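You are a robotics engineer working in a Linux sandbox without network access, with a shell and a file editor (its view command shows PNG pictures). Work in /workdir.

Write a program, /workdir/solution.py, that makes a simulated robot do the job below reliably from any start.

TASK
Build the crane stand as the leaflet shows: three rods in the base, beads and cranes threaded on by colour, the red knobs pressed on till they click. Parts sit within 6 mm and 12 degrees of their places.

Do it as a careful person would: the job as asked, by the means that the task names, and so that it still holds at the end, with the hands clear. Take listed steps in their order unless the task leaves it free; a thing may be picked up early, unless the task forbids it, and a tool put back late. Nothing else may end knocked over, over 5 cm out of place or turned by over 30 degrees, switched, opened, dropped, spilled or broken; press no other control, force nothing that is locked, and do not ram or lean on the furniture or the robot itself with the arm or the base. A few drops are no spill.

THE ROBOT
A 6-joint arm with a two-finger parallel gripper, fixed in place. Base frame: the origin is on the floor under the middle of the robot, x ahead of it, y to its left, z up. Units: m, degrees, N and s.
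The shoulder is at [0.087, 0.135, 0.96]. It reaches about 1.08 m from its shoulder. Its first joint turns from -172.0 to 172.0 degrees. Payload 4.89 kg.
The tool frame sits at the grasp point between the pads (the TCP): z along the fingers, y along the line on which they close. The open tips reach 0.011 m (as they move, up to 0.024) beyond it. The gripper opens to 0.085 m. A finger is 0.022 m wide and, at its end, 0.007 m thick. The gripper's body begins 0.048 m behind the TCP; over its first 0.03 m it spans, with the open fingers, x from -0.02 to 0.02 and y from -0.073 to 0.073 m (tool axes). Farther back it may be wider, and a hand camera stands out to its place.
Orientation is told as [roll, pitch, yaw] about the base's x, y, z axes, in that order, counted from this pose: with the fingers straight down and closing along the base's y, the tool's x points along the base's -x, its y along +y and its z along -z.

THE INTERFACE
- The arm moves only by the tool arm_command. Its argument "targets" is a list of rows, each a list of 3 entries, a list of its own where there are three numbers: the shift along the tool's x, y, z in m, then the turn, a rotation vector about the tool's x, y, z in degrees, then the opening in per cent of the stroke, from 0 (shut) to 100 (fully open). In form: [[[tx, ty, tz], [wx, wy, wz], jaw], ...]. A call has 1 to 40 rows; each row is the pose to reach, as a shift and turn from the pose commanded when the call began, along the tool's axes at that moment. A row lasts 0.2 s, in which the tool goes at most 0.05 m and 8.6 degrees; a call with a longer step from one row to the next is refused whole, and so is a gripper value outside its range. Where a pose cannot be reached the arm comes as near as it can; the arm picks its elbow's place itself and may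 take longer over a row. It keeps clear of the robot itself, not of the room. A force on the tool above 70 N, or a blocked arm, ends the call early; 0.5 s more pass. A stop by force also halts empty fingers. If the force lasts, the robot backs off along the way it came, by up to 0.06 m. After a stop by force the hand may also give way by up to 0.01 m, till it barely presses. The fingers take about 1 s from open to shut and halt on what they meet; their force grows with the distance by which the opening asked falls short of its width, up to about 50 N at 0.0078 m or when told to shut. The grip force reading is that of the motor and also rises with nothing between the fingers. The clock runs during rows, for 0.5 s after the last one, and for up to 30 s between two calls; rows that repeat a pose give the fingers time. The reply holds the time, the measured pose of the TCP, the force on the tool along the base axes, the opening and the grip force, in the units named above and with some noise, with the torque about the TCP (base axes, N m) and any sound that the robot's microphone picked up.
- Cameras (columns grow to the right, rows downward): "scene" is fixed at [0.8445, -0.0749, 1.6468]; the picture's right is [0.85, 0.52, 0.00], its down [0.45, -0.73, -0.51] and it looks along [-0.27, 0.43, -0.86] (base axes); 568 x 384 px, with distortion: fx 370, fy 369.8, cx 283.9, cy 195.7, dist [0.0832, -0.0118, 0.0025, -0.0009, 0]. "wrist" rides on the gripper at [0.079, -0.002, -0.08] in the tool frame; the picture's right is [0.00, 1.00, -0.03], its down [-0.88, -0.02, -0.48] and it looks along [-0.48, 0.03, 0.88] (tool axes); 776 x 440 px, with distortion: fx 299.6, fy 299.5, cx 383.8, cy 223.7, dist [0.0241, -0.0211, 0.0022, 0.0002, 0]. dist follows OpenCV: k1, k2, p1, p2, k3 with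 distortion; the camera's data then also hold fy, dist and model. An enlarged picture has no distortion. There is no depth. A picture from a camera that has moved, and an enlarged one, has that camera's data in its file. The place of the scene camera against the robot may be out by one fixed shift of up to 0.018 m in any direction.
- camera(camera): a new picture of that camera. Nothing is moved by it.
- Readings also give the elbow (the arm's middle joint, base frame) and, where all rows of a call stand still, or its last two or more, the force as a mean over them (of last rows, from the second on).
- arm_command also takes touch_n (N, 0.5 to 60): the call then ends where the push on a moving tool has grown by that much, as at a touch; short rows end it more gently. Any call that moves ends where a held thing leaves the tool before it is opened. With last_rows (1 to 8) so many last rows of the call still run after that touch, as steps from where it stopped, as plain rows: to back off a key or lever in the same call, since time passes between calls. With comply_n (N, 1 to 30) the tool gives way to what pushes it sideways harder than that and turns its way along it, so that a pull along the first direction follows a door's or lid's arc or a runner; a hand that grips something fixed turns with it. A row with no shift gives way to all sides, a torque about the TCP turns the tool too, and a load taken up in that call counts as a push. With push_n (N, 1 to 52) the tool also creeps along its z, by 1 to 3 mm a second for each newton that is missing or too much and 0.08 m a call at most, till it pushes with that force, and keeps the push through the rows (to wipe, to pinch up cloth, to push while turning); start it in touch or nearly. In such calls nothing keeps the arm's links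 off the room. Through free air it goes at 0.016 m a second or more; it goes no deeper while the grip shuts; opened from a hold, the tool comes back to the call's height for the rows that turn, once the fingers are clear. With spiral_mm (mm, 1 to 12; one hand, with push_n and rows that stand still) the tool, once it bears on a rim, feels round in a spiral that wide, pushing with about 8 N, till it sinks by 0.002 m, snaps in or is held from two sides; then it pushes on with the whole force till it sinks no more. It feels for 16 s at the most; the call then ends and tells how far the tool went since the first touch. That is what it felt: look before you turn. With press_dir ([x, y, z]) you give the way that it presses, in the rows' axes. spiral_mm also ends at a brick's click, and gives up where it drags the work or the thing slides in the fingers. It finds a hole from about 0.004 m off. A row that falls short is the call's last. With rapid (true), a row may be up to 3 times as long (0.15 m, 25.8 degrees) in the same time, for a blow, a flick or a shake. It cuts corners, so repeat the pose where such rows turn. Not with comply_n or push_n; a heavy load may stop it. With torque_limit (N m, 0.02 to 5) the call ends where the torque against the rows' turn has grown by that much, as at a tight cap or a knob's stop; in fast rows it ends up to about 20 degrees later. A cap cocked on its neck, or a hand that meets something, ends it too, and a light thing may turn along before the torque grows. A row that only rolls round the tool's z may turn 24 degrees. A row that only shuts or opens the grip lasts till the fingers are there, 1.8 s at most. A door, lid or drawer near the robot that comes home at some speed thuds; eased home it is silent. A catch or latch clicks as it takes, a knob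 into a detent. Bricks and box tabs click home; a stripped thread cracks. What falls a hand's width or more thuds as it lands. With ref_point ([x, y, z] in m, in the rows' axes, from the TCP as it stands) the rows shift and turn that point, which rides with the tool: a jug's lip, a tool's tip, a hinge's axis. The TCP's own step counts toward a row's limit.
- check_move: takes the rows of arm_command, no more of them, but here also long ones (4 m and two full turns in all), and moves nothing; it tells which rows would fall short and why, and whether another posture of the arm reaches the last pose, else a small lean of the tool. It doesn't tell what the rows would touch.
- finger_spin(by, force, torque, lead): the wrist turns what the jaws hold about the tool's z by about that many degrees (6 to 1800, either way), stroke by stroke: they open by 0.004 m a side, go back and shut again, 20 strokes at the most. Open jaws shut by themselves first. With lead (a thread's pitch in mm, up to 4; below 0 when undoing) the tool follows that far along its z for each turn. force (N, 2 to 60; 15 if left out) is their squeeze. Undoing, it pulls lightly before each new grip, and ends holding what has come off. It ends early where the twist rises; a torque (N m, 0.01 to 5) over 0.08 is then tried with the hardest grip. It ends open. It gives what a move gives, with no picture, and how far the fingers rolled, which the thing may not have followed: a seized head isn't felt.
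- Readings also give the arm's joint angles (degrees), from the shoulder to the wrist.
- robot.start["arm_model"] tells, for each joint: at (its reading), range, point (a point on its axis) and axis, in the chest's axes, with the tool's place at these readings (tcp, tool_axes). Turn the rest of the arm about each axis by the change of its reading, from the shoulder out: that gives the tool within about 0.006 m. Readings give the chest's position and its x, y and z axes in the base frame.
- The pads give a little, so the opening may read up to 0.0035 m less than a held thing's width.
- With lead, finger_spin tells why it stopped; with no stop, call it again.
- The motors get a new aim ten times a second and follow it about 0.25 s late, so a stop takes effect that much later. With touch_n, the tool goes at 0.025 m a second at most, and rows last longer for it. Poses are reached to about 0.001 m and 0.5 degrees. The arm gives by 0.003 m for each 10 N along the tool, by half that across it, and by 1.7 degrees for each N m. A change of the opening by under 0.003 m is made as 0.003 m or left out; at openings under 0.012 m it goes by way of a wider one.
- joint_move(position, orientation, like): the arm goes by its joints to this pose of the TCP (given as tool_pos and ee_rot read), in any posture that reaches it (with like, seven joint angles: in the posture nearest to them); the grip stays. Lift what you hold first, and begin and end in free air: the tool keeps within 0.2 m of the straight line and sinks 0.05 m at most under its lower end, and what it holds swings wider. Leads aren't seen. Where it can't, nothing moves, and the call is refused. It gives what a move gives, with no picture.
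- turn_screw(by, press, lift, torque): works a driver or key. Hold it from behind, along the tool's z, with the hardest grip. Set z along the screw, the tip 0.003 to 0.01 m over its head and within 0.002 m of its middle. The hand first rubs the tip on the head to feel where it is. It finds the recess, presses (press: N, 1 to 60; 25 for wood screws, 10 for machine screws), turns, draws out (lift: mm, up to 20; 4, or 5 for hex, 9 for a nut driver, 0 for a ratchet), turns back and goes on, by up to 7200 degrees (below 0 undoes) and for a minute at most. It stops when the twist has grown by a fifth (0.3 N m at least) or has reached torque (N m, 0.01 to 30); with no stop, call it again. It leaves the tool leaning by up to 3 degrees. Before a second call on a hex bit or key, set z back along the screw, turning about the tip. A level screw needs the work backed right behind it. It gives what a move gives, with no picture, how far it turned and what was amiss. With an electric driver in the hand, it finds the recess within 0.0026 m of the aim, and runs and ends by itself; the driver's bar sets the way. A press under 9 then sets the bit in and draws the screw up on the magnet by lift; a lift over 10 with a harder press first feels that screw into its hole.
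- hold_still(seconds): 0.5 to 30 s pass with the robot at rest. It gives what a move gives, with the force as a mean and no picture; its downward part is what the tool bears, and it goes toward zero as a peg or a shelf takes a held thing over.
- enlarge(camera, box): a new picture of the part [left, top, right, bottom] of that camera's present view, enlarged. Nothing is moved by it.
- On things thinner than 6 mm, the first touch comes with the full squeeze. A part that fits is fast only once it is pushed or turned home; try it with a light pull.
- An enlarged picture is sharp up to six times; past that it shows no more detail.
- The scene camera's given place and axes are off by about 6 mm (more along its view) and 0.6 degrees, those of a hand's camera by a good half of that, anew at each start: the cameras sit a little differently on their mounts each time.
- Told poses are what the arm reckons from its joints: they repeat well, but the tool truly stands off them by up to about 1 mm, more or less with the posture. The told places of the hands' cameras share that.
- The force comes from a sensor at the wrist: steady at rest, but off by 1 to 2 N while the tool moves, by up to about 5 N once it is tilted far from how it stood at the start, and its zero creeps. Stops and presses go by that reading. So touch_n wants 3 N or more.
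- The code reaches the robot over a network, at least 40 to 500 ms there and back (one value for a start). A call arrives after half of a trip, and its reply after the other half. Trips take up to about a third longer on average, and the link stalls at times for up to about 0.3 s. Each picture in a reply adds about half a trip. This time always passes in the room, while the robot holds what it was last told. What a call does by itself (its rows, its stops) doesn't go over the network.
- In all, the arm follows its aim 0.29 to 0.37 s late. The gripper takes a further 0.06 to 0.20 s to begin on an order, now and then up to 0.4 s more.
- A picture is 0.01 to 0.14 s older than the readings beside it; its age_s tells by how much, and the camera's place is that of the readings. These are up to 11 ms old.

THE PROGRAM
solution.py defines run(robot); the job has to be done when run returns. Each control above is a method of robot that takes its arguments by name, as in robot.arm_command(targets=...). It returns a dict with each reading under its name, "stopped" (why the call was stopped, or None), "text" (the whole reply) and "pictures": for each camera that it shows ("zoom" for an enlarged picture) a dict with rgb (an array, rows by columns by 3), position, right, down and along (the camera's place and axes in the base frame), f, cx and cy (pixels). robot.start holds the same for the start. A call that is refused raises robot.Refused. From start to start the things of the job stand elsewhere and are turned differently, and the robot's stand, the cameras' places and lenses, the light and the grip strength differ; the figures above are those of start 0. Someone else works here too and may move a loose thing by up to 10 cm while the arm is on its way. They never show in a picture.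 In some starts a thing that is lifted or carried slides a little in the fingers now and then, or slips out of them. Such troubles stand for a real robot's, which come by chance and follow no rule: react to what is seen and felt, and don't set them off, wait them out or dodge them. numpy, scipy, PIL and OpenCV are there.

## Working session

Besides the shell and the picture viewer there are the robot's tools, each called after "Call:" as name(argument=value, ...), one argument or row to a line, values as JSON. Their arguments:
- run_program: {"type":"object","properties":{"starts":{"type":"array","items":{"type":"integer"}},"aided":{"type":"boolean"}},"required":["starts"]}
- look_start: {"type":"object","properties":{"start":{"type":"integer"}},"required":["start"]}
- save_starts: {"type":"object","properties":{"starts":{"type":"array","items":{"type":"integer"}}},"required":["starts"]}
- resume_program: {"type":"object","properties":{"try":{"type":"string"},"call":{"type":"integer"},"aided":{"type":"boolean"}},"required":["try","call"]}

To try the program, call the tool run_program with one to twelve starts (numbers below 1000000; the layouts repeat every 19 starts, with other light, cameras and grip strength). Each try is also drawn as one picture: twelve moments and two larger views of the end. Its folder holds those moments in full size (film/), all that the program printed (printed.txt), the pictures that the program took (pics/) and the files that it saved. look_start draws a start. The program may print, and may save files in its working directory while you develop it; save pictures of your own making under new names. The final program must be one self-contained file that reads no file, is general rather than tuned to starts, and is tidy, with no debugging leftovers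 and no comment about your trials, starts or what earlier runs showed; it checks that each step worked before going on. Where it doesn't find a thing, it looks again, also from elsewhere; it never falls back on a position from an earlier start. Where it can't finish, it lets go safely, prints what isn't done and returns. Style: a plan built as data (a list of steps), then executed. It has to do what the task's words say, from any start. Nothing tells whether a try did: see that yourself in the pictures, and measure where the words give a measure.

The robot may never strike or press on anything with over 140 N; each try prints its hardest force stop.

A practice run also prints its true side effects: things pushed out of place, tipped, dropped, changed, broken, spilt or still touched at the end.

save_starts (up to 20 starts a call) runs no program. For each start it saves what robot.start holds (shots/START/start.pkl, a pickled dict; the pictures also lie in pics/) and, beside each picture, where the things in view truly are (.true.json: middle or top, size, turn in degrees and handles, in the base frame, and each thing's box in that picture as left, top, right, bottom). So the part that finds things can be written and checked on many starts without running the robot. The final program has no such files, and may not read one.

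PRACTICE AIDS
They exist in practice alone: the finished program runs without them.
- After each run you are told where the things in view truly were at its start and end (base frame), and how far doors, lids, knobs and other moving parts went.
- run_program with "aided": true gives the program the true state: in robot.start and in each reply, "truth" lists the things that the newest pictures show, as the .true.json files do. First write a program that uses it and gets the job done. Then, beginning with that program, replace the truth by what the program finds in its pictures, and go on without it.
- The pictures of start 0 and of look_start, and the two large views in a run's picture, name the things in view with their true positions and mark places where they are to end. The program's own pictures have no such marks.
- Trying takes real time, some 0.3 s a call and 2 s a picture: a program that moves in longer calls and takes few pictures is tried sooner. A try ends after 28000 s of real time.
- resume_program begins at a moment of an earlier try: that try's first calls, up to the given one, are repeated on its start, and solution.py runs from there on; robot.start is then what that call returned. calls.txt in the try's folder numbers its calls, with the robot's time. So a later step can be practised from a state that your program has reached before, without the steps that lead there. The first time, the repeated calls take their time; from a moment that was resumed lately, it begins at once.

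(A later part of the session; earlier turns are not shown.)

```bash
cd /workdir && cat src/d_survey.py src/e_parts.py src/f_arm.py
```

```text
# ---------------------------------------------------------------- table, base and leaflet

def level_grid(centre, radius, step):
    """A level square of points round a centre; x runs along the rows."""
    ticks = np.arange(-radius, radius + step / 2, step)
    x, y = np.meshgrid(ticks, ticks)
    return (centre + np.stack([x, y, 0 * x], -1)).astype(np.float32)


def peaks(votes, spacing, floor, count):
    """The indices of the highest local maxima of a map, best first."""
    votes, found = votes.copy(), []
    while len(found) < count and votes.max() > floor:
        row, column = np.unravel_index(np.argmax(votes), votes.shape)
        found.append((row, column))
        cv2.circle(votes, (int(column), int(row)), int(spacing), float(floor), -1)
    return found


def seen_from_above(pictures, images, grid):
    """Each picture's image at the grid's points, and where these are in view."""
    pixels = [picture.project(grid) for picture in pictures]
    return (np.array([sample(image, at) for image, at in zip(images, pixels)]),
            np.array([sample(picture.clear, at) * picture.frames(at)
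                      for picture, at in zip(pictures, pixels)]))


def rough_level(pictures, centre):
    """The height at which the pictures' patterns agree best."""
    patterns = [np.tanh(4 * (cv2.GaussianBlur(p.shade, (0, 0), 1.5)
                             - cv2.GaussianBlur(p.shade, (0, 0), 5))) for p in pictures]

    def agreement(height):
        values, seen = seen_from_above(pictures, patterns,
                                       level_grid(np.r_[centre[:2], height], 0.6, 6 * MM))
        own = ((values * seen) ** 2).sum(0)
        return np.sum((values * seen).sum(0) ** 2 - own) / (np.sum(own * (seen.sum(0) - 1)) + 1)

    best = max(pictures[0].eye[2] - np.arange(0.25, 0.7, 0.012), key=agreement)
    return max(best + np.arange(-9, 10, 3) * MM, key=agreement)


def find_base(pictures, centre, radius):
    """The dark bar whose top lies near the height of `centre`, or None."""
    step, shape = 4 * MM, Shape(base_mesh())
    grid = level_grid(centre, radius, step)
    values, seen = seen_from_above(pictures, [p.shade for p in pictures], grid)
    shade = ((values * seen).sum(0) / np.maximum(seen.sum(0), 1e-3)).astype(np.float32)
    patch = level_grid(np.zeros(3), 0.18, step)
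    yaws, darkness = np.arange(0, 180, 4), []
    for yaw in yaws:
        u, v = (patch @ heading(a) / MM for a in (yaw, yaw + 90))
        half_u, half_v = BASE_SIZE[0] / 2, BASE_SIZE[1] / 2
        inside = (abs(u) < half_u) & (abs(v) < half_v)
        sides = [(abs(v - sign * (half_v + 14)) < 8) & (abs(u) < half_u) for sign in (1, -1)]
        sides += [(abs(u - sign * (half_u + 20)) < 8) & (abs(v) < half_v) for sign in (1, -1)]
        steps = [cv2.filter2D(shade, -1, side / side.sum() - inside / inside.sum()) for side in sides]
        darkness.append(np.min(steps[:2], 0) + np.mean(steps, 0))
    matches, fits = [Match(shape, picture) for picture in pictures], []
    for at in peaks(np.max(darkness, 0), 0.06 / step, 0.1, 4):
        for rise in (-10 * MM, 0, 10 * MM):
            guess = pose(grid[at] + rise * UP) @ turn(UP, yaws[np.argmax(darkness, 0)[at]])
            fits.append(refine(matches, guess, 10 * MM, (0, 0, 3), (7, 5, 3, 2, 2), scale_sd=0.04))
    return max((fit for fit in fits if fit.score > 0.65 and abs(fit.scale - 1) < 0.12),
               key=lambda fit: fit.score, default=None)


def matched_points(pictures):
    """Points in space whose looks are the same in two of the pictures."""
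    sift, cloud = cv2.SIFT_create(contrastThreshold=0.02), []
    marks = [sift.detectAndCompute(cv2.cvtColor(p.rgb, cv2.COLOR_RGB2GRAY), p.clear.astype(np.uint8))
             for p in pictures]
    for (a, (keys_a, looks_a)), (b, (keys_b, looks_b)) in itertools.combinations(zip(pictures, marks), 2):
        eyes = np.array([a.eye, b.eye])
        if min(len(keys_a), len(keys_b)) < 2 or norm(a.eye - b.eye) < 0.05:
            continue
        for best, second in cv2.BFMatcher().knnMatch(looks_a, looks_b, k=2):
            if best.distance < 0.8 * second.distance:
                rays = np.array([a.rays(keys_a[best.queryIdx].pt), b.rays(keys_b[best.trainIdx].pt)])
                point = meet_rays(eyes, rays)
                if angle_between(point - eyes, rays).max() < 0.2 < 5 < angle_between(*rays):
                    cloud.append(point)
    return np.reshape(cloud, (-1, 3))


def leaning_plane(cloud, eye):
    """A frame (x right, y up, z toward the eye) on the steep plane with most of the points."""
    chance, best = np.random.default_rng(0), np.zeros(len(cloud), bool)
    for a, b, c in cloud[chance.integers(len(cloud), size=(600, 3))] if len(cloud) else ():
        normal = unit(np.cross(b - a, c - a))
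        near = np.abs((cloud - a) @ normal) < 4 * MM
        if 0.4 < norm(normal[:2]) and near.sum() > best.sum():
            best = near
    if best.sum() < 30:
        return None
    middle = cloud[best].mean(0)
    normal = np.linalg.svd(cloud[best] - middle, full_matrices=False)[2][2]
    normal *= np.sign(normal @ (eye - middle))
    right = unit(np.cross(UP, normal))
    return pose(middle, np.array([right, np.cross(normal, right), normal]).T)


def find_leaflet(pictures, table):
    """The leaflet's frame, with its origin in the middle of the view from above, or None."""
    cloud = matched_points(pictures)
    plane = leaning_plane(cloud[cloud[:, 2] > table + 0.04], pictures[-1].eye)
    return None if plane is None else read_leaflet(pictures[-1], plane, table)[0]


def read_leaflet(picture, plane, table):
    """The leaflet's frame and the drawn cranes' colours (lower row, upper row; None if unsure).

    The finished stand is drawn once from the side and once from above; both are read.
    """
    grid = apply(plane, level_grid(np.zeros(3), 0.34, MM))
    pixels, names = picture.project(grid), list(CRANE_HUES)
    inks = [sample(picture.likeness(hue, printed=True), pixels) for hue in CRANE_HUES.values()]
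    inks = np.array([np.maximum(cv2.blur(ink, (9, 7)) - cv2.blur(ink, (61, 61)), 0) for ink in inks])
    inks *= picture.frames(pixels) & (grid[..., 2] > table)
    any_ink, best = np.sqrt(inks.max(0)), (-1, None, None)
    for size, lean in itertools.product((0.96, 0.98, 1, 1.02, 1.04), range(-3, 4)):
        spots = np.round(size * DRAWN_CRANES @ turn(UP, lean)[:2, :2].T).astype(int)
        votes = sum(np.roll(any_ink, (-y, -x), (0, 1)) for x, y in spots)
        if votes.max() > best[0]:
            best = votes.max(), lean, spots + np.unravel_index(np.argmax(votes), votes.shape)[::-1]
    _, lean, spots = best
    x, y = spots.T % len(grid)
    evidence = inks[:, y, x].T
    lower, upper, above = evidence.reshape(3, 3, -1)
    chosen = linear_sum_assignment(np.vstack([lower, (upper + above) / 2]), maximize=True)[1]
    sure = evidence[np.arange(9), np.r_[chosen, chosen[3:]]].min() > 0.15
    frame = pose(grid[y[7], x[7]], plane[:3, :3]) @ turn(UP, lean) @ pose(-DRAWN_CRANES[7, 1] * MM * Y_AXIS)
    return frame, [names[k] for k in chosen] if sure else None


# ---------------------------------------------------------------- finding parts

GOOD_FIT, FAIR_FIT = 0.55, 0.4


class Sort:
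    """One sort of part: its shape, its colour and the ways in which it can rest."""

    def __init__(self, kind, scale, colour=None):
        self.kind, self.name = kind, f"{colour} {kind}" if colour else kind
        self.hue = {"rod": BRASS_HUE, "knob": CRANE_HUES["red"]}.get(kind, CRANE_HUES.get(colour))
        self.shape = Shape(crane_mesh() if kind == "crane" else lathe(PROFILES[kind]), scale)
        self.length, self.width = LENGTH[kind] * MM * scale, GRIP_WIDTH[kind] * MM * scale
        self.skin = self.shape.surface(3 * MM)
        leans, step = {"crane": ([turn(X_AXIS, a) for a in (0, 31, -31)], 10),
                       "rod": ([turn(Y_AXIS, 91)], 1), "ring": ([], 360), "peg": ([], 360)
                       }.get(kind, ([turn(Y_AXIS, 90)], 30))
        self.rests = [np.array([turn(UP, yaw) for yaw in range(0, 360, step)]) @ self.rested(lean)
                      for lean in leans]

    def rested(self, lean):
        corners = apply(lean, self.shape.vertices)
        return shifted(lean, -np.r_[apply(lean, self.skin).mean(0)[:2], corners[:, 2].min()])

    def looks(self, picture, near):
        """How much each pixel looks like such a part, 0 to 1."""
        if self.kind in ("crane", "knob"):
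            return picture.likeness(self.hue)
        window = min(int(4 * self.width * picture.pixels_per_metre(near)) | 3, 151)
        around = cv2.medianBlur(np.ascontiguousarray(picture.rgb), window) / picture.cast
        red, green, blue = cv2.split(np.log((picture.smooth + 8) / (around + 8)))
        warmer = (red + green) / 2 - blue
        if self.kind == "bead":
            return (ramp(np.abs(blue) + np.maximum(-warmer, 0), 0.07, 0.3) * ramp(green, -0.7, -0.4)
                    * ramp(picture.hsv[1], 0.36, 0.24))
        if self.kind == "rod":
            return ramp(warmer, 0.07, 0.4)
        return ramp(red, 0.05, 0.3) * ramp(warmer, 0.06, 0.26)


@dataclass(eq=False)
class Part:
    sort: Sort
    place: np.ndarray

    @property
    def middle(self):
        return apply(self.place, self.sort.length / 2 * UP)

    @property
    def lowest(self):
        return apply(self.place, self.sort.shape.vertices)[:, 2].min()

    @property
    def upright(self):
        return self.place[2, 2] > 0.98


def consensus(pictures, images, points):
    """How far the pictures that show each point agree that their image is lit there."""
    values, seen = seen_from_above(pictures, images, points)
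    return ((np.sqrt(np.abs(values)) * seen).sum(0) / np.maximum(seen.sum(0), 2)) ** 2


def guesses(sort, pictures, looks, centre, radius, fallen):
    """Groups of likely places for parts of this sort that rest at the height of `centre`."""
    step = (4 if sort.kind == "crane" else 1.5) * MM
    grid = level_grid(centre, radius, step)
    if sort.kind == "rod":
        wide = [cv2.dilate(image, np.ones((3, 3))) for image in looks]
        votes = np.mean([consensus(pictures, wide, grid + share * sort.length * UP)
                         for share in np.linspace(0.15, 0.95, 7)], 0)
        yield from ([pose(grid[at])] for at in peaks(votes, 12 * MM / step, 0.25, 8))
    if sort.kind == "rod" and not fallen:
        return
    height, blur, floor, stray = {"crane": (18, 14, 0.25, 12), "rod": (3, 30, 0.02, 36),
                                  "ring": (12, 9, 0.2, 0), "peg": (6, 1.5, 0.2, 0)
                                  }.get(sort.kind, (12, 5, 0.15, 3))
    lit = consensus(pictures, looks, grid + height * MM * UP).astype(np.float32)
    votes = cv2.GaussianBlur(lit, (0, 0), blur * MM / step)
    skin = sort.skin[::len(sort.skin) // 60 + 1]
    for at in peaks(votes, 3 * blur * MM / step, floor, 20):
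        group = [] if sort.kind in ("crane", "rod") else [pose(grid[at])]
        near = (norm(grid - grid[at]) <= stray * MM) * (lit + 0.01)
        spots = grid.reshape(-1, 3)[np.argsort(-near, axis=None)[:min(90, np.count_nonzero(near))]]
        for rests in sort.rests if fallen or sort.kind == "crane" else ():
            clouds = np.einsum("nij,kj->nki", rests[:, :3, :3], skin) + rests[:, None, :3, 3]
            fill = consensus(pictures, looks, clouds[:, None] + spots[:, None]).mean(-1)
            for half in np.split(np.arange(len(rests)), 2):
                which, spot = np.unravel_index(np.argmax(fill[half]), fill[half].shape)
                group.append(shifted(rests[half[which]], spots[spot]))
        yield group


def settle(sort, matches, guess, reaches):
    """Fits a part near a guessed place; an upright one is taken to stand nearly straight."""
    shift_sd, turn_sd = 6 * MM, (6, 6, 10)
    if Part(sort, guess).upright:
        shift_sd, turn_sd = {"crane": (6 * MM, (2, 2, 10)), "rod": ((6 * MM, 6 * MM, 0), (1, 1, 0))
                             }.get(sort.kind, (6 * MM, (0.1, 0.1, 0)))
    return refine(matches, guess, shift_sd, turn_sd, reaches, pose(Part(sort, guess).middle))


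def find_parts(sort, pictures, centre, radius, others=(), fallen=False):
    """Fits of the parts of this sort within a radius, the clearest first."""
    pictures = [picture.coarse(centre, 1.3) for picture in pictures]
    matches = [Match(sort.shape, picture, sort.hue, others) for picture in pictures]
    looks = [sort.looks(picture, centre) for picture in pictures]
    for (image, picture), other in itertools.product(zip(looks, pictures), others):
        image[picture.silhouette(*other) > 0] = 0
    fits = [max((settle(sort, matches, guess, (6, 4, 3, 2)) for guess in group),
                key=lambda fit: fit.score)
            for group in guesses(sort, pictures, looks, centre, radius, fallen)]
    distinct = []
    for fit in sorted(fits, key=lambda fit: -fit.score):
        if fit.score > GOOD_FIT and not any(overlap(Part(sort, fit.place), Part(sort, other.place))
                                            for other in distinct):
            distinct.append(fit)
    return distinct


def overlap(a, b):
    """Whether two sightings are too close together to be two parts."""
    along, across = np.split(np.abs(apply(inverse(a.place), b.middle) - a.sort.length / 2 * UP)[::-1], [1])
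    return along[0] < 0.8 * a.sort.length and norm(across) < max(0.8 * a.sort.width, 9 * MM)


def measure_part(part, pictures, others=()):
    """The exact fit of a part that is expected in these close pictures, or None."""
    sort, foot = part.sort, np.r_[part.middle[:2], part.lowest]
    fits = [fit for fit in find_parts(sort, pictures, foot, 0.03, others, not part.upright)
            if norm(Part(sort, fit.place).middle - part.middle) < 0.016]
    if not fits:
        return None
    fit = fits[0]
    sharp = [picture.coarse(part.middle, 3.5) for picture in pictures]
    fit = settle(sort, [Match(sort.shape, p, sort.hue, others) for p in sharp], fit.place, (5, 3, 2, 2))
    if sort.kind == "rod" and part.upright:
        to_tip = pose(sort.length * UP)
        tip = measure_tip(fit.place @ to_tip, 14, pictures, (2 * MM, 2 * MM, 12 * MM))
        fit = Fit(tip.place @ inverse(to_tip), tip.score, tip.worst)
    return fit if fit.worst > FAIR_FIT else None


def measure_tip(guess, length_mm, pictures, reach):
    """The fit of a rod's upper end."""
    return measure_shape(Shape(rod_end_mesh(length_mm)), BRASS_HUE, guess, pictures, reach)


def measure_shape(shape, hue, guess, pictures, reach):
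    """The fit of a shape whose place is known within a box, and its orientation nearly."""
    rough, sharp = ([Match(shape, picture.coarse(guess[:3, 3], detail), hue) for picture in pictures]
                    for detail in (1.6, 4))
    return refine(sharp, scan(rough, guess, reach, 0.7 * MM), np.minimum(reach, 2 * MM) / 2,
                  (0.5, 0.5, 0), (4, 3, 2))


# ---------------------------------------------------------------- the arm and its camera

WIDE_OPEN = 0.085
ROWS_PER_CALL = 40


class Kinematics:
    """The arm's joints for given poses of the hand, with the elbow up."""

    def __init__(self, start):
        model, chest = start["arm_model"], np.array(start["chest position"])
        points, axes = np.array(model["point"]) + chest, np.array(model["axis"])
        across = unit(axes[1])
        wrist = points[5] + axes[5] * ((points[6] - points[5]) @ axes[5])
        self.hub = points[0]
        self.upper, self.fore, self.link = (
            norm(np.cross(b - a, across))
            for a, b in ((points[1], points[3]), (points[3], points[4]), (points[4], wrist)))
        self.side = (wrist - self.hub) @ across
        self.hand = norm(np.array(model["tcp"]) + chest - wrist)
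        self.limits = np.delete(model["range"], 2, 0) + (5, -5)
        self.limits[2] = (18, 150)
        self.limits[3] = (0, 235)
        self.limits[4] = (25, 155)

    def solve(self, hands):
        """The joint angles, and points along the wrist and the forearm."""
        hands = np.reshape(hands, (-1, 4, 4))
        x, z = hands[:, :3, 0], hands[:, :3, 2]
        wrist = hands[:, :3, 3] - self.hand * z
        arm = wrist - self.hub
        q1 = bearing(arm) - np.degrees(np.arcsin(np.clip(self.side / norm(arm[:, :2]), -1, 1)))
        out, across = heading(q1), heading(q1 + 90)
        link = unit(np.cross(z, across))
        knuckle = wrist - self.link * link
        r, h = np.sum((knuckle - self.hub) * out, 1), knuckle[:, 2] - self.hub[2]
        bend = np.arccos(np.clip((r * r + h * h - self.upper ** 2 - self.fore ** 2)
                                 / (2 * self.upper * self.fore), -1, 1))
        lean = np.arctan2(r, h) - np.arctan2(self.fore * np.sin(bend),
                                             self.upper + self.fore * np.cos(bend))
        q4 = np.degrees(lean + bend + np.arctan2(link[:, 2], np.sum(link * out, 1)))
        q6 = np.degrees(np.arctan2(np.sum(np.cross(x, link) * z, 1), -np.sum(link * x, 1)))
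        joints = np.stack([q1, np.degrees(lean), np.degrees(bend), q4, angle_between(across, z), q6], 1)
        elbow = self.hub + self.upper * (np.sin(lean)[:, None] * out + np.cos(lean)[:, None] * UP)
        forearm = np.linspace(knuckle - self.side * across, elbow, 6)
        return joints, np.stack([wrist + 0.06 * z, wrist, knuckle, *forearm[:4]], 1)

    def reaches(self, hands):
        """Whether the arm can go through these poses, one after the other."""
        joints = self.solve(hands)[0]
        return bool(((joints > self.limits[:, 0]) & (joints < self.limits[:, 1])).all()
                    and (np.abs(np.diff(joints, axis=0)) < 70).all())

    def glide(self, a, b, step):
        """Poses from a to b that ease in and out and keep the wrist off its stop."""
        joints = self.solve([a, b])[0]
        spin = np.diff(joints[:, 0] - joints[:, 5])[0]
        level = [swing(T[:3, 2], -UP) @ T[:3, 1] for T in (a, b)]
        spin += wrap(bearing(level[1]) - bearing(level[0]) - spin)
        rest = turn_vector((turn(UP, spin) @ a)[:3, :3].T @ b[:3, :3])
        way = b[:3, 3] - a[:3, 3]
        count = int(np.ceil(max(norm(way) / step, (abs(spin) + norm(rest)) / 5.6, 1)))
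        shares = np.arange(1, count + 1) / count
        return [pose(a[:3, 3] + way * t, (turn(UP, spin * t) @ a @ turn(rest, norm(rest) * t))[:3, :3])
                for t in shares ** 2 * (3 - 2 * shares)]


def straight(a, b, step):
    """Evenly spaced poses from a (left out) to b."""
    rest, way = turn_vector(a[:3, :3].T @ b[:3, :3]), b[:3, 3] - a[:3, 3]
    count = int(np.ceil(max(norm(way) / step, norm(rest) / 4, 1)))
    return [shifted(a @ turn(rest, norm(rest) * t), way * t) for t in np.arange(1, count + 1) / count]


class Arm:
    """Moves the hand along poses in the base frame and keeps the newest readings."""

    def __init__(self, robot):
        self.robot, self.kinematics = robot, Kinematics(robot.start)
        self.at = self.gap = self.force = None
        self.sounds = []
        self.note(robot.start)
        self.aim, self.opening = self.at, WIDE_OPEN

    def note(self, reply):
        axes = Rotation.from_euler("xyz", reply["ee_rot"], degrees=True).as_matrix()
        self.at = pose(reply["tool_pos"], axes @ np.diag([-1.0, 1.0, -1.0]))
        self.gap = reply["finger_gap"]
        self.force = np.array(reply.get("mean force", reply["force"]), float)
        if reply.get("heard"):
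            self.sounds.append(str(reply["heard"]))

    def follow(self, poses, **options):
        """Goes through the poses; True if something stopped the hand on the way."""
        for first in range(0, len(poses), ROWS_PER_CALL):
            chunk = poses[first:first + ROWS_PER_CALL]
            rows = [[step[:3, 3].tolist(), turn_vector(step[:3, :3]).tolist(),
                     float(100 * self.opening / WIDE_OPEN)] for step in inverse(self.aim) @ chunk]
            reply = self.robot.arm_command(targets=rows, **options)
            self.note(reply)
            stopped = reply["stopped"]
            self.aim = self.at if stopped or "push_n" in options else chunk[-1]
            if stopped and "left the tool" in stopped:
                raise Slipped("it slipped out of the fingers")
            if stopped:
                return True
        return False

    def fly(self, poses):
        """Goes through free air, where the readings also tell what pose is commanded."""
        if self.follow(poses):
            raise Setback("the hand was stopped on its way")
        shift = self.at[:3, 3] - self.aim[:3, 3]
        twist = turn_vector(self.aim[:3, :3].T @ self.at[:3, :3])
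        trust = 1.0 if norm(shift) > 1.5 * MM or norm(twist) > 0.8 else 0.2
        self.aim = shifted(self.aim @ turn(twist, trust * norm(twist)), trust * shift)

    def set_gap(self, gap):
        if abs(gap - self.opening) > 0.1 * MM:
            self.opening = float(np.clip(gap, 0, WIDE_OPEN))
            self.follow([self.aim] * 2)


class Eye:
    """The wrist camera. Its true place on the hand is found from the look of the pads."""

    def __init__(self, robot, arm):
        self.robot, self.arm, self.lens = robot, arm, robot.start["pictures"]["wrist"]
        self.told_mounts = [inverse(arm.at) @ self.told(self.lens)]
        self.mount, self.cast = self.told_mounts[0], np.ones(3)
        self.size = np.array(self.lens["rgb"].shape[1::-1])

    @staticmethod
    def told(shot):
        axes = np.array([shot["right"], shot["down"], shot["along"]]).T
        return pose(shot["position"], Rotation.from_matrix(axes).as_matrix())

    def pixel(self, hand, point):
        """Where a point appears in the whole picture, and its depth."""
        p = apply(inverse(hand @ self.mount), point)
        return self.lens["f"] * p[:2] / max(p[2], 1e-3) + (self.lens["cx"], self.lens["cy"]), p[2]

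    def sees(self, hand, gap, point):
        pixel = self.pixel(hand, point)[0]
        around = apply(inverse(hand), point) + 3 * MM * np.vstack([np.eye(3), -np.eye(3)])
        return (((pixel > 25) & (pixel < self.size - 25)).all()
                and not finger_shape(round(gap, 3)).hides(self.mount[:3, 3], around).any())

    def shoot(self, point, field):
        if point is None:
            return self.robot.camera(camera="wrist")["pictures"]["wrist"]
        pixel, depth = self.pixel(self.arm.at, point)
        half = self.size / 2 * np.clip(field * self.lens["f"] / depth / self.size[1], 1 / 6, 0.9)
        middle = np.clip(pixel, half, self.size - half)
        box = [int(v) for v in (*(middle - half), *(middle + half))]
        return self.robot.enlarge(camera="wrist", box=box)["pictures"]["zoom"]

    def take(self, point=None, field=None):
        """The whole view, or one that is `field` metres high round a point."""
        shot = self.shoot(point, field)
        self.told_mounts.append(inverse(self.arm.at) @ self.told(shot))
        mean = np.mean(self.told_mounts, 0)
        hand = self.told(shot) @ inverse(pose(mean[:3, 3], Rotation.from_matrix(mean[:3, :3]).as_matrix()))
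        return Picture(shot, hand @ self.mount, hand, self.arm.gap, self.cast)

    def calibrate(self):
        """Whether the pads were seen well enough."""
        pictures = []
        for gap, field in ((0.02, 0.05), (WIDE_OPEN, 0.085)):
            self.arm.set_gap(gap)
            shot = self.shoot(apply(self.arm.at, (0.011, 0, finger_reach(gap) - 0.019)), field)
            pictures.append(Picture(shot, self.told_mounts[0], pose(), self.arm.gap))
        pads = fit_pads(pictures)
        if pads.score > GOOD_FIT:
            self.mount = inverse(pads.place) @ self.told_mounts[0]
            self.cast = colour_cast(pictures[-1], pads.place)
        return pads.score > GOOD_FIT
```

```bash
cd /workdir && cat src/g_bench.py src/h_plan.py
```

```text
# ---------------------------------------------------------------- what is known of the table

class Bench:
    """Where the things stand, and how far the hand stays from them."""

    def __init__(self, base, scale, leaflet):
        self.base, self.scale, self.leaflet = base, scale, leaflet
        self.base_shape, self.sheet = Shape(base_mesh(), scale), Shape(sheet_mesh())
        self.base_skin, self.sheet_skin = self.base_shape.surface(7 * MM), self.sheet.surface(15 * MM)
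        sorts = [Sort(kind, scale) for kind in ("rod", "bead", "knob", "ring", "peg")]
        sorts += [Sort("crane", scale, colour) for colour in CRANE_HUES]
        self.sorts = {sort.name: sort for sort in sorts}
        self.loose, self.stacks = [], [[], [], []]

    def mm(self, size):
        return size * MM * self.scale

    @property
    def table(self):
        return self.base[2, 3] - self.mm(BASE_SIZE[2])

    def on_mat(self, point):
        return np.r_[point[:2], self.table + MAT_THICKNESS * MM]

    def hole(self, post):
        if self.stacks[post]:
            return apply(self.stacks[post][0].place, self.mm(HOLE_DEPTH) * UP)
        return apply(self.base, (post - 1) * self.mm(HOLE_PITCH) * X_AXIS)

    def entry(self, post):
        """Where the next part goes in: the hole, or the tip of the rod in it."""
        if not self.stacks[post]:
            return self.hole(post)
        rod = self.stacks[post][0]
        return apply(rod.place, rod.sort.length * UP)

    def seat(self, sort, post):
        """Where the lower end of the next part belongs."""
        hole, entry = self.hole(post), self.entry(post)
        if sort.kind in ("rod", "knob"):
            return entry - self.mm(HOLE_DEPTH if sort.kind == "rod" else KNOB_SET_DEPTH) * UP
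        rise = self.mm(FOOT_LENGTH - HOLE_DEPTH) + sum(p.sort.length for p in self.stacks[post][1:])
        return hole + (entry - hole) * rise / (entry - hole)[2]

    def move_base(self, base):
        if base[:3, 0] @ self.base[:3, 0] < 0:
            base = base @ turn(UP, 180)
        for part in itertools.chain(*self.stacks):
            part.place = base @ inverse(self.base) @ part.place
        self.base = base

    def screens(self):
        """The big things, behind which no part is looked for."""
        return [(self.sheet, self.leaflet)] + [
            (part.sort.shape, part.place) for part in itertools.chain(*self.stacks)]

    def obstacles(self, *without):
        """Points on everything but the given parts; the leaflet is given some room."""
        parts = [part for part in itertools.chain(self.loose, *self.stacks) if part not in without]
        middle = self.sheet_skin.mean(0)
        sheet = middle + (self.sheet_skin - middle) * 1.05 + 6 * MM * UP
        return np.vstack([apply(self.base, self.base_skin), apply(self.leaflet, sheet)]
                         + [apply(part.place, part.sort.skin) for part in parts])


class Pilot:
    """Finds free poses and free ways for the hand."""

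    BONE_RADIUS = 0.062

    def __init__(self, arm, eye, bench):
        self.arm, self.eye, self.bench, self.kinematics = arm, eye, bench, arm.kinematics
        camera = eye.mount[:3, 3] / MM
        self.body = np.array([[(-20, -45, -78), (20, 45, -48)], [(-57, -45, -160), (45, 45, -78)],
                              [(40, -22, -135), (camera[0], 22, -78)], [camera - 20, camera + 20]])

    def clearance(self, hand, gap, cloud, load=None):
        """The least distance of hand, wrist and load (a part in the tool frame) from the
        points, and of all but the fingertips from the table; 0.03 at most."""
        boxes = np.concatenate([finger_boxes(gap), self.body]) * MM
        if load is not None:
            corners = apply(load.place, load.sort.shape.vertices)
            boxes = np.concatenate([boxes, [[corners.min(0), corners.max(0)]]])
        middles, halves = boxes.mean(1), np.diff(boxes, axis=1)[:, 0] / 2
        heights = apply(hand, middles)[:, 2] - halves @ np.abs(hand[2, :3]) - self.bench.table
        bones = self.kinematics.solve(hand)[1][0]
        local = apply(inverse(hand), cloud)
        near = local[((local > boxes.min((0, 1)) - 0.03) & (local < boxes.max((0, 1)) + 0.03)).all(1)]
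        tall = cloud[cloud[:, 2] > bones[:, 2].min() - 0.1]
        return min(norm(np.maximum(np.abs(near[:, None] - middles) - halves, 0)).min(initial=0.03),
                   norm(tall[:, None] - bones).min(initial=1) - self.BONE_RADIUS,
                   bones[:, 2].min() - self.BONE_RADIUS - self.bench.table,
                   np.delete(heights, FINGERTIP_BOXES).min() - MAT_THICKNESS * MM)

    def route(self, goal, load):
        """A way from the present pose that is as low and direct as the things allow."""
        start, cloud = self.arm.aim, self.bench.obstacles()

        def room(hand):
            return self.clearance(hand, self.arm.gap, cloud, load)

        def corner(hand, height, pull):
            inward = unit((self.kinematics.hub - hand[:3, 3]) * (1, 1, 0))
            return shifted(hand, max(height - hand[2, 3], 0) * UP + pull * inward)

        wanted = min(14 * MM, 0.8 * room(start), 0.8 * room(goal))
        low, best = min(start[2, 3], goal[2, 3]), (-1, None)
        detours = sorted(itertools.product(np.arange(0, 0.45, 0.03), (0, 0.03, 0.08, 0.16, 0.26)), key=sum)
        for rise, pull in detours:
            stops = [start, corner(start, low + rise, pull), corner(goal, low + rise, pull), goal]
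            legs = [(a, b) for a, b in zip(stops, stops[1:]) if not np.allclose(a, b, atol=1e-5)]
            probes = [hand for leg in legs for hand in self.kinematics.glide(*leg, 0.012)] + [goal]
            if not self.kinematics.reaches(probes[1:] + [goal]):
                continue
            least = 1.0
            for hand in probes:
                least = min(least, room(hand))
                if least <= best[0]:
                    break
            best = max(best, (least, legs), key=lambda option: option[0])
            if least >= wanted:
                break
        if best[0] < 0.4 * wanted:
            raise Setback("there is no free way for the hand")
        step = 0.03 if load is None else 0.02
        return [hand for a, b in best[1] for hand in self.kinematics.glide(a, b, step) + [b]] or [goal]

    def go(self, goal, load=None):
        self.arm.fly(self.route(goal, load))

    def is_free(self, hand, gap, cloud, load=None):
        return self.kinematics.reaches(hand) and self.clearance(hand, gap, cloud, load) > 9 * MM

    def viewpoints(self, hand, gap, target, load=None):
        """Two free poses above this one, from which the target is seen from two sides."""
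        cloud, found = self.bench.obstacles(), []
        across = unit(hand[:3, 1] * (1, 1, 0))
        back = np.cross(across, UP)
        for rise, ahead, side in itertools.product((0.012, 0.045, 0.09), (0.02, -0.025),
                                                   (0.035, -0.035, 0.085, -0.085)):
            view = shifted(hand, rise * UP + ahead * back + side * across)
            hidden = load is not None and load.sort.shape.hides(
                apply(inverse(load.place), self.eye.mount[:3, 3]),
                apply(inverse(view @ load.place), target + 4 * MM * np.vstack([np.eye(3), -np.eye(3)]))
            ).any()
            if hidden or not self.eye.sees(view, gap, target) or not self.is_free(view, gap, cloud, load):
                continue
            for other in found:
                if abs((view - other)[:3, 3] @ across) > 0.045:
                    return sorted([other, view], key=lambda T: norm((T - self.arm.aim)[:3, 3]))
            found.append(view)
        return None

    def lookout(self, point, distance, side, elevation):
        """A free pose whose camera looks at a point from about this direction, or None."""
        cloud, around = self.bench.obstacles(), bearing(self.kinematics.hub - point) + side
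        for flatter, farther in itertools.product((0, 12, -12, 24, -24), (1, 1.25)):
            slope = np.radians(elevation - flatter)
            camera = point + distance * farther * (heading(around) * np.cos(slope) + UP * np.sin(slope))
            axes = hand_axes(around, elevation - flatter - 74)
            hand = pose(camera - axes @ self.eye.mount[:3, 3], axes)
            if self.is_free(hand, WIDE_OPEN, cloud):
                return hand
        return None


# ---------------------------------------------------------------- choosing grips

# The point of the part's axis that is gripped (mm below its top), how far the
# fingertips reach past it, and by how much the fingers squeeze.
GRIPS = {"rod": (18, 14, 3.6), "bead": (9.4, 5, 2), "crane": (4.5, 5, 2), "knob": (6.5, 4.5, 4)}
HOVER = 14 * MM


@dataclass
class Stance:
    """How the hand holds a part over a post; `hand` has the part's lower end at the origin."""
    cost: float
    hand: np.ndarray
    drop: float
    views: list


@dataclass
class Grasp:
    cost: float
    part: Part
    place: np.ndarray
    hand: np.ndarray
    opening: float
    above: np.ndarray
    views: list


def upright_grips(part):
    """(cost, the part's place, the hand's pose) for grips that come from the part's top."""
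    sort = part.sort
    below, bite, _ = GRIPS[sort.kind]
    for side, tilt in itertools.product(range(0, 360, 15), (0, -10, 10, -20, 20, -30, 30, -42)):
        askew = abs(wrap(2 * side)) / 2 if sort.kind == "crane" else 0
        reach = finger_reach(sort.width) - (bite - 2.5 * ramp(askew, 15, 45)) * MM
        hand = pose((sort.length - below * MM) * UP, hand_axes(side, tilt)) @ pose(-reach * UP)
        yield 0.3 * abs(tilt) + 0.5 * askew, part.place, part.place @ hand


def lying_grips(part):
    """The same for a lying part: the hand leans toward the end that is to come up."""
    sort = part.sort
    flipped = part.place @ pose(sort.length * UP) @ turn(X_AXIS, 180)
    share, leans, spare = (0.8, (12, 20), 0) if sort.kind == "rod" else (0.55, (40, 30, 20), MM)
    for place in [part.place, flipped] if sort.kind == "bead" else [part.place]:
        axis = place[:3, 2]
        across = unit(np.cross(axis, UP))
        spot = pose(apply(place, share * sort.length * UP),
                    np.array([np.cross(across, axis), across, axis]).T)
        for (rank, lean), sign in itertools.product(enumerate(leans), (1, -1)):
            hand = spot @ pose(axes=hand_axes(90 + 90 * sign, sign * (90 - lean)))
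            corner = apply(hand, (11 * MM * sign, 0, finger_reach(sort.width))) - hand[:3, 3]
            depth = min(spot[2, 3] - part.lowest - spare, 8 * MM)
            yield 5 * rank, place, shifted(hand, 2 * MM * axis - depth * UP - corner)


def pinched(place):
    """A part's place in the tool frame once the pads have centred it."""
    axis = place[:3, 2]
    return pose(place[:3, 3] * (1, 0, 1), swing(axis, unit(axis * (1, 0, 1))) @ place[:3, :3])


class Planner:
    """Chooses grips that are free and in reach both where a part lies and where it goes."""

    def __init__(self, pilot):
        self.pilot, self.bench, self.arm = pilot, pilot.bench, pilot.arm
        self.kinematics = pilot.kinematics
        self.blocked = []

    def awkwardness(self, hand):
        roll = self.kinematics.solve(hand)[0][0, 5]
        change = norm(turn_vector(self.arm.aim[:3, :3].T @ hand[:3, :3]))
        nearby = norm((self.arm.aim - hand)[:2, 3]) < 0.1
        return 0.3 * angle_between(hand[:3, 2], -UP) + 0.03 * abs(roll) + 0.05 * change * nearby

    def stance(self, load, post):
        """The best way to bring a part (in the tool frame) down on a post, or None."""
        bench, sort = self.bench, load.sort
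        entry, seat, rod = bench.entry(post), bench.seat(sort, post), bench.stacks[post][:1]
        cloud = bench.obstacles(*rod)
        shaft = apply(rod[0].place, rod[0].sort.skin) if rod else np.zeros((0, 3))
        spins = [bearing(bench.base[:3, 0])] if sort.kind == "crane" else range(0, 360, 15)
        hands = [turn(UP, spin) @ inverse(load.place) for spin in spins]
        costs = [self.awkwardness(shifted(hand, entry)) for hand in hands]

        def is_clear(hand):
            return (self.pilot.clearance(hand, sort.width + 8 * MM, cloud) > 3.5 * MM
                    and self.pilot.clearance(hand, sort.width + 4 * MM, shaft) > 3.5 * MM)

        for k in np.argsort(costs):
            above, way = shifted(hands[k], entry + HOVER * UP), line_points(entry, seat, 3 * MM)
            if not self.kinematics.reaches([above, shifted(hands[k], seat)]):
                continue
            clear = list(itertools.takewhile(lambda p: is_clear(shifted(hands[k], p)), way))
            if len(clear) < min(len(way), 9):
                continue
            views = self.pilot.viewpoints(above, sort.width, entry, load)
            if views:
                drop = (clear[-1] - seat)[2]
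                cost = costs[k] + (25 + drop / MM) * (sort.kind == "crane" and drop > 0)
                return Stance(cost, hands[k], drop, views)
        return None

    def grasp(self, part, post):
        """The best way to take a part that is to go on a post, or None."""
        sort, cloud, best = part.sort, self.bench.obstacles(part), None
        own = apply(part.place, sort.skin)
        limbs = own[norm(sort.skin[:, :2]) > sort.width / 2 + 2.5 * MM]
        lying = sort.kind != "crane" and abs(part.place[2, 2]) < 0.6
        grips = [(cost + self.awkwardness(hand), place, hand)
                 for cost, place, hand in (lying_grips if lying else upright_grips)(part)]
        for cost, place, hand in sorted(grips, key=lambda grip: grip[0]):
            if best and cost + 4 > best.cost:
                break
            tips = apply(hand, finger_reach(sort.width) * UP)
            above = shifted(hand, (own[:, 2].max() + HOVER - tips[2]) * UP)
            if not self.kinematics.reaches([above, hand]):
                continue
            for opening in sort.width + np.array([10, 7, 5]) * MM:
                room = min(self.pilot.clearance(shifted(hand, rise * UP), opening, cloud)
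                           for rise in (0, 0.012, 0.03))
                room = min(room, 3 * self.pilot.clearance(hand, opening, limbs))
                if room > 6 * MM:
                    break
            cost += 6 * max(7 - room / MM, 0) + 40 * sum(
                norm((hand - other)[:3, 3]) < 0.02 and abs(hand[:3, 1] @ other[:3, 1]) > 0.9
                and hand[:3, 2] @ other[:3, 2] > 0.97 for other in self.blocked)
            if room < MM or best and cost > best.cost:
                continue
            stance = self.stance(Part(sort, pinched(inverse(hand) @ place)), post)
            if stance and (not best or cost + stance.cost < best.cost):
                views = self.pilot.viewpoints(above, opening, focus(part))
                if views:
                    best = Grasp(cost + stance.cost, part, place, hand, opening, above, views)
        return best


def focus(part):
    """The point of a part that matters for the grip."""
    return apply(part.place, part.sort.length * UP * (0.88 if part.sort.kind == "rod" else 0.6))
```

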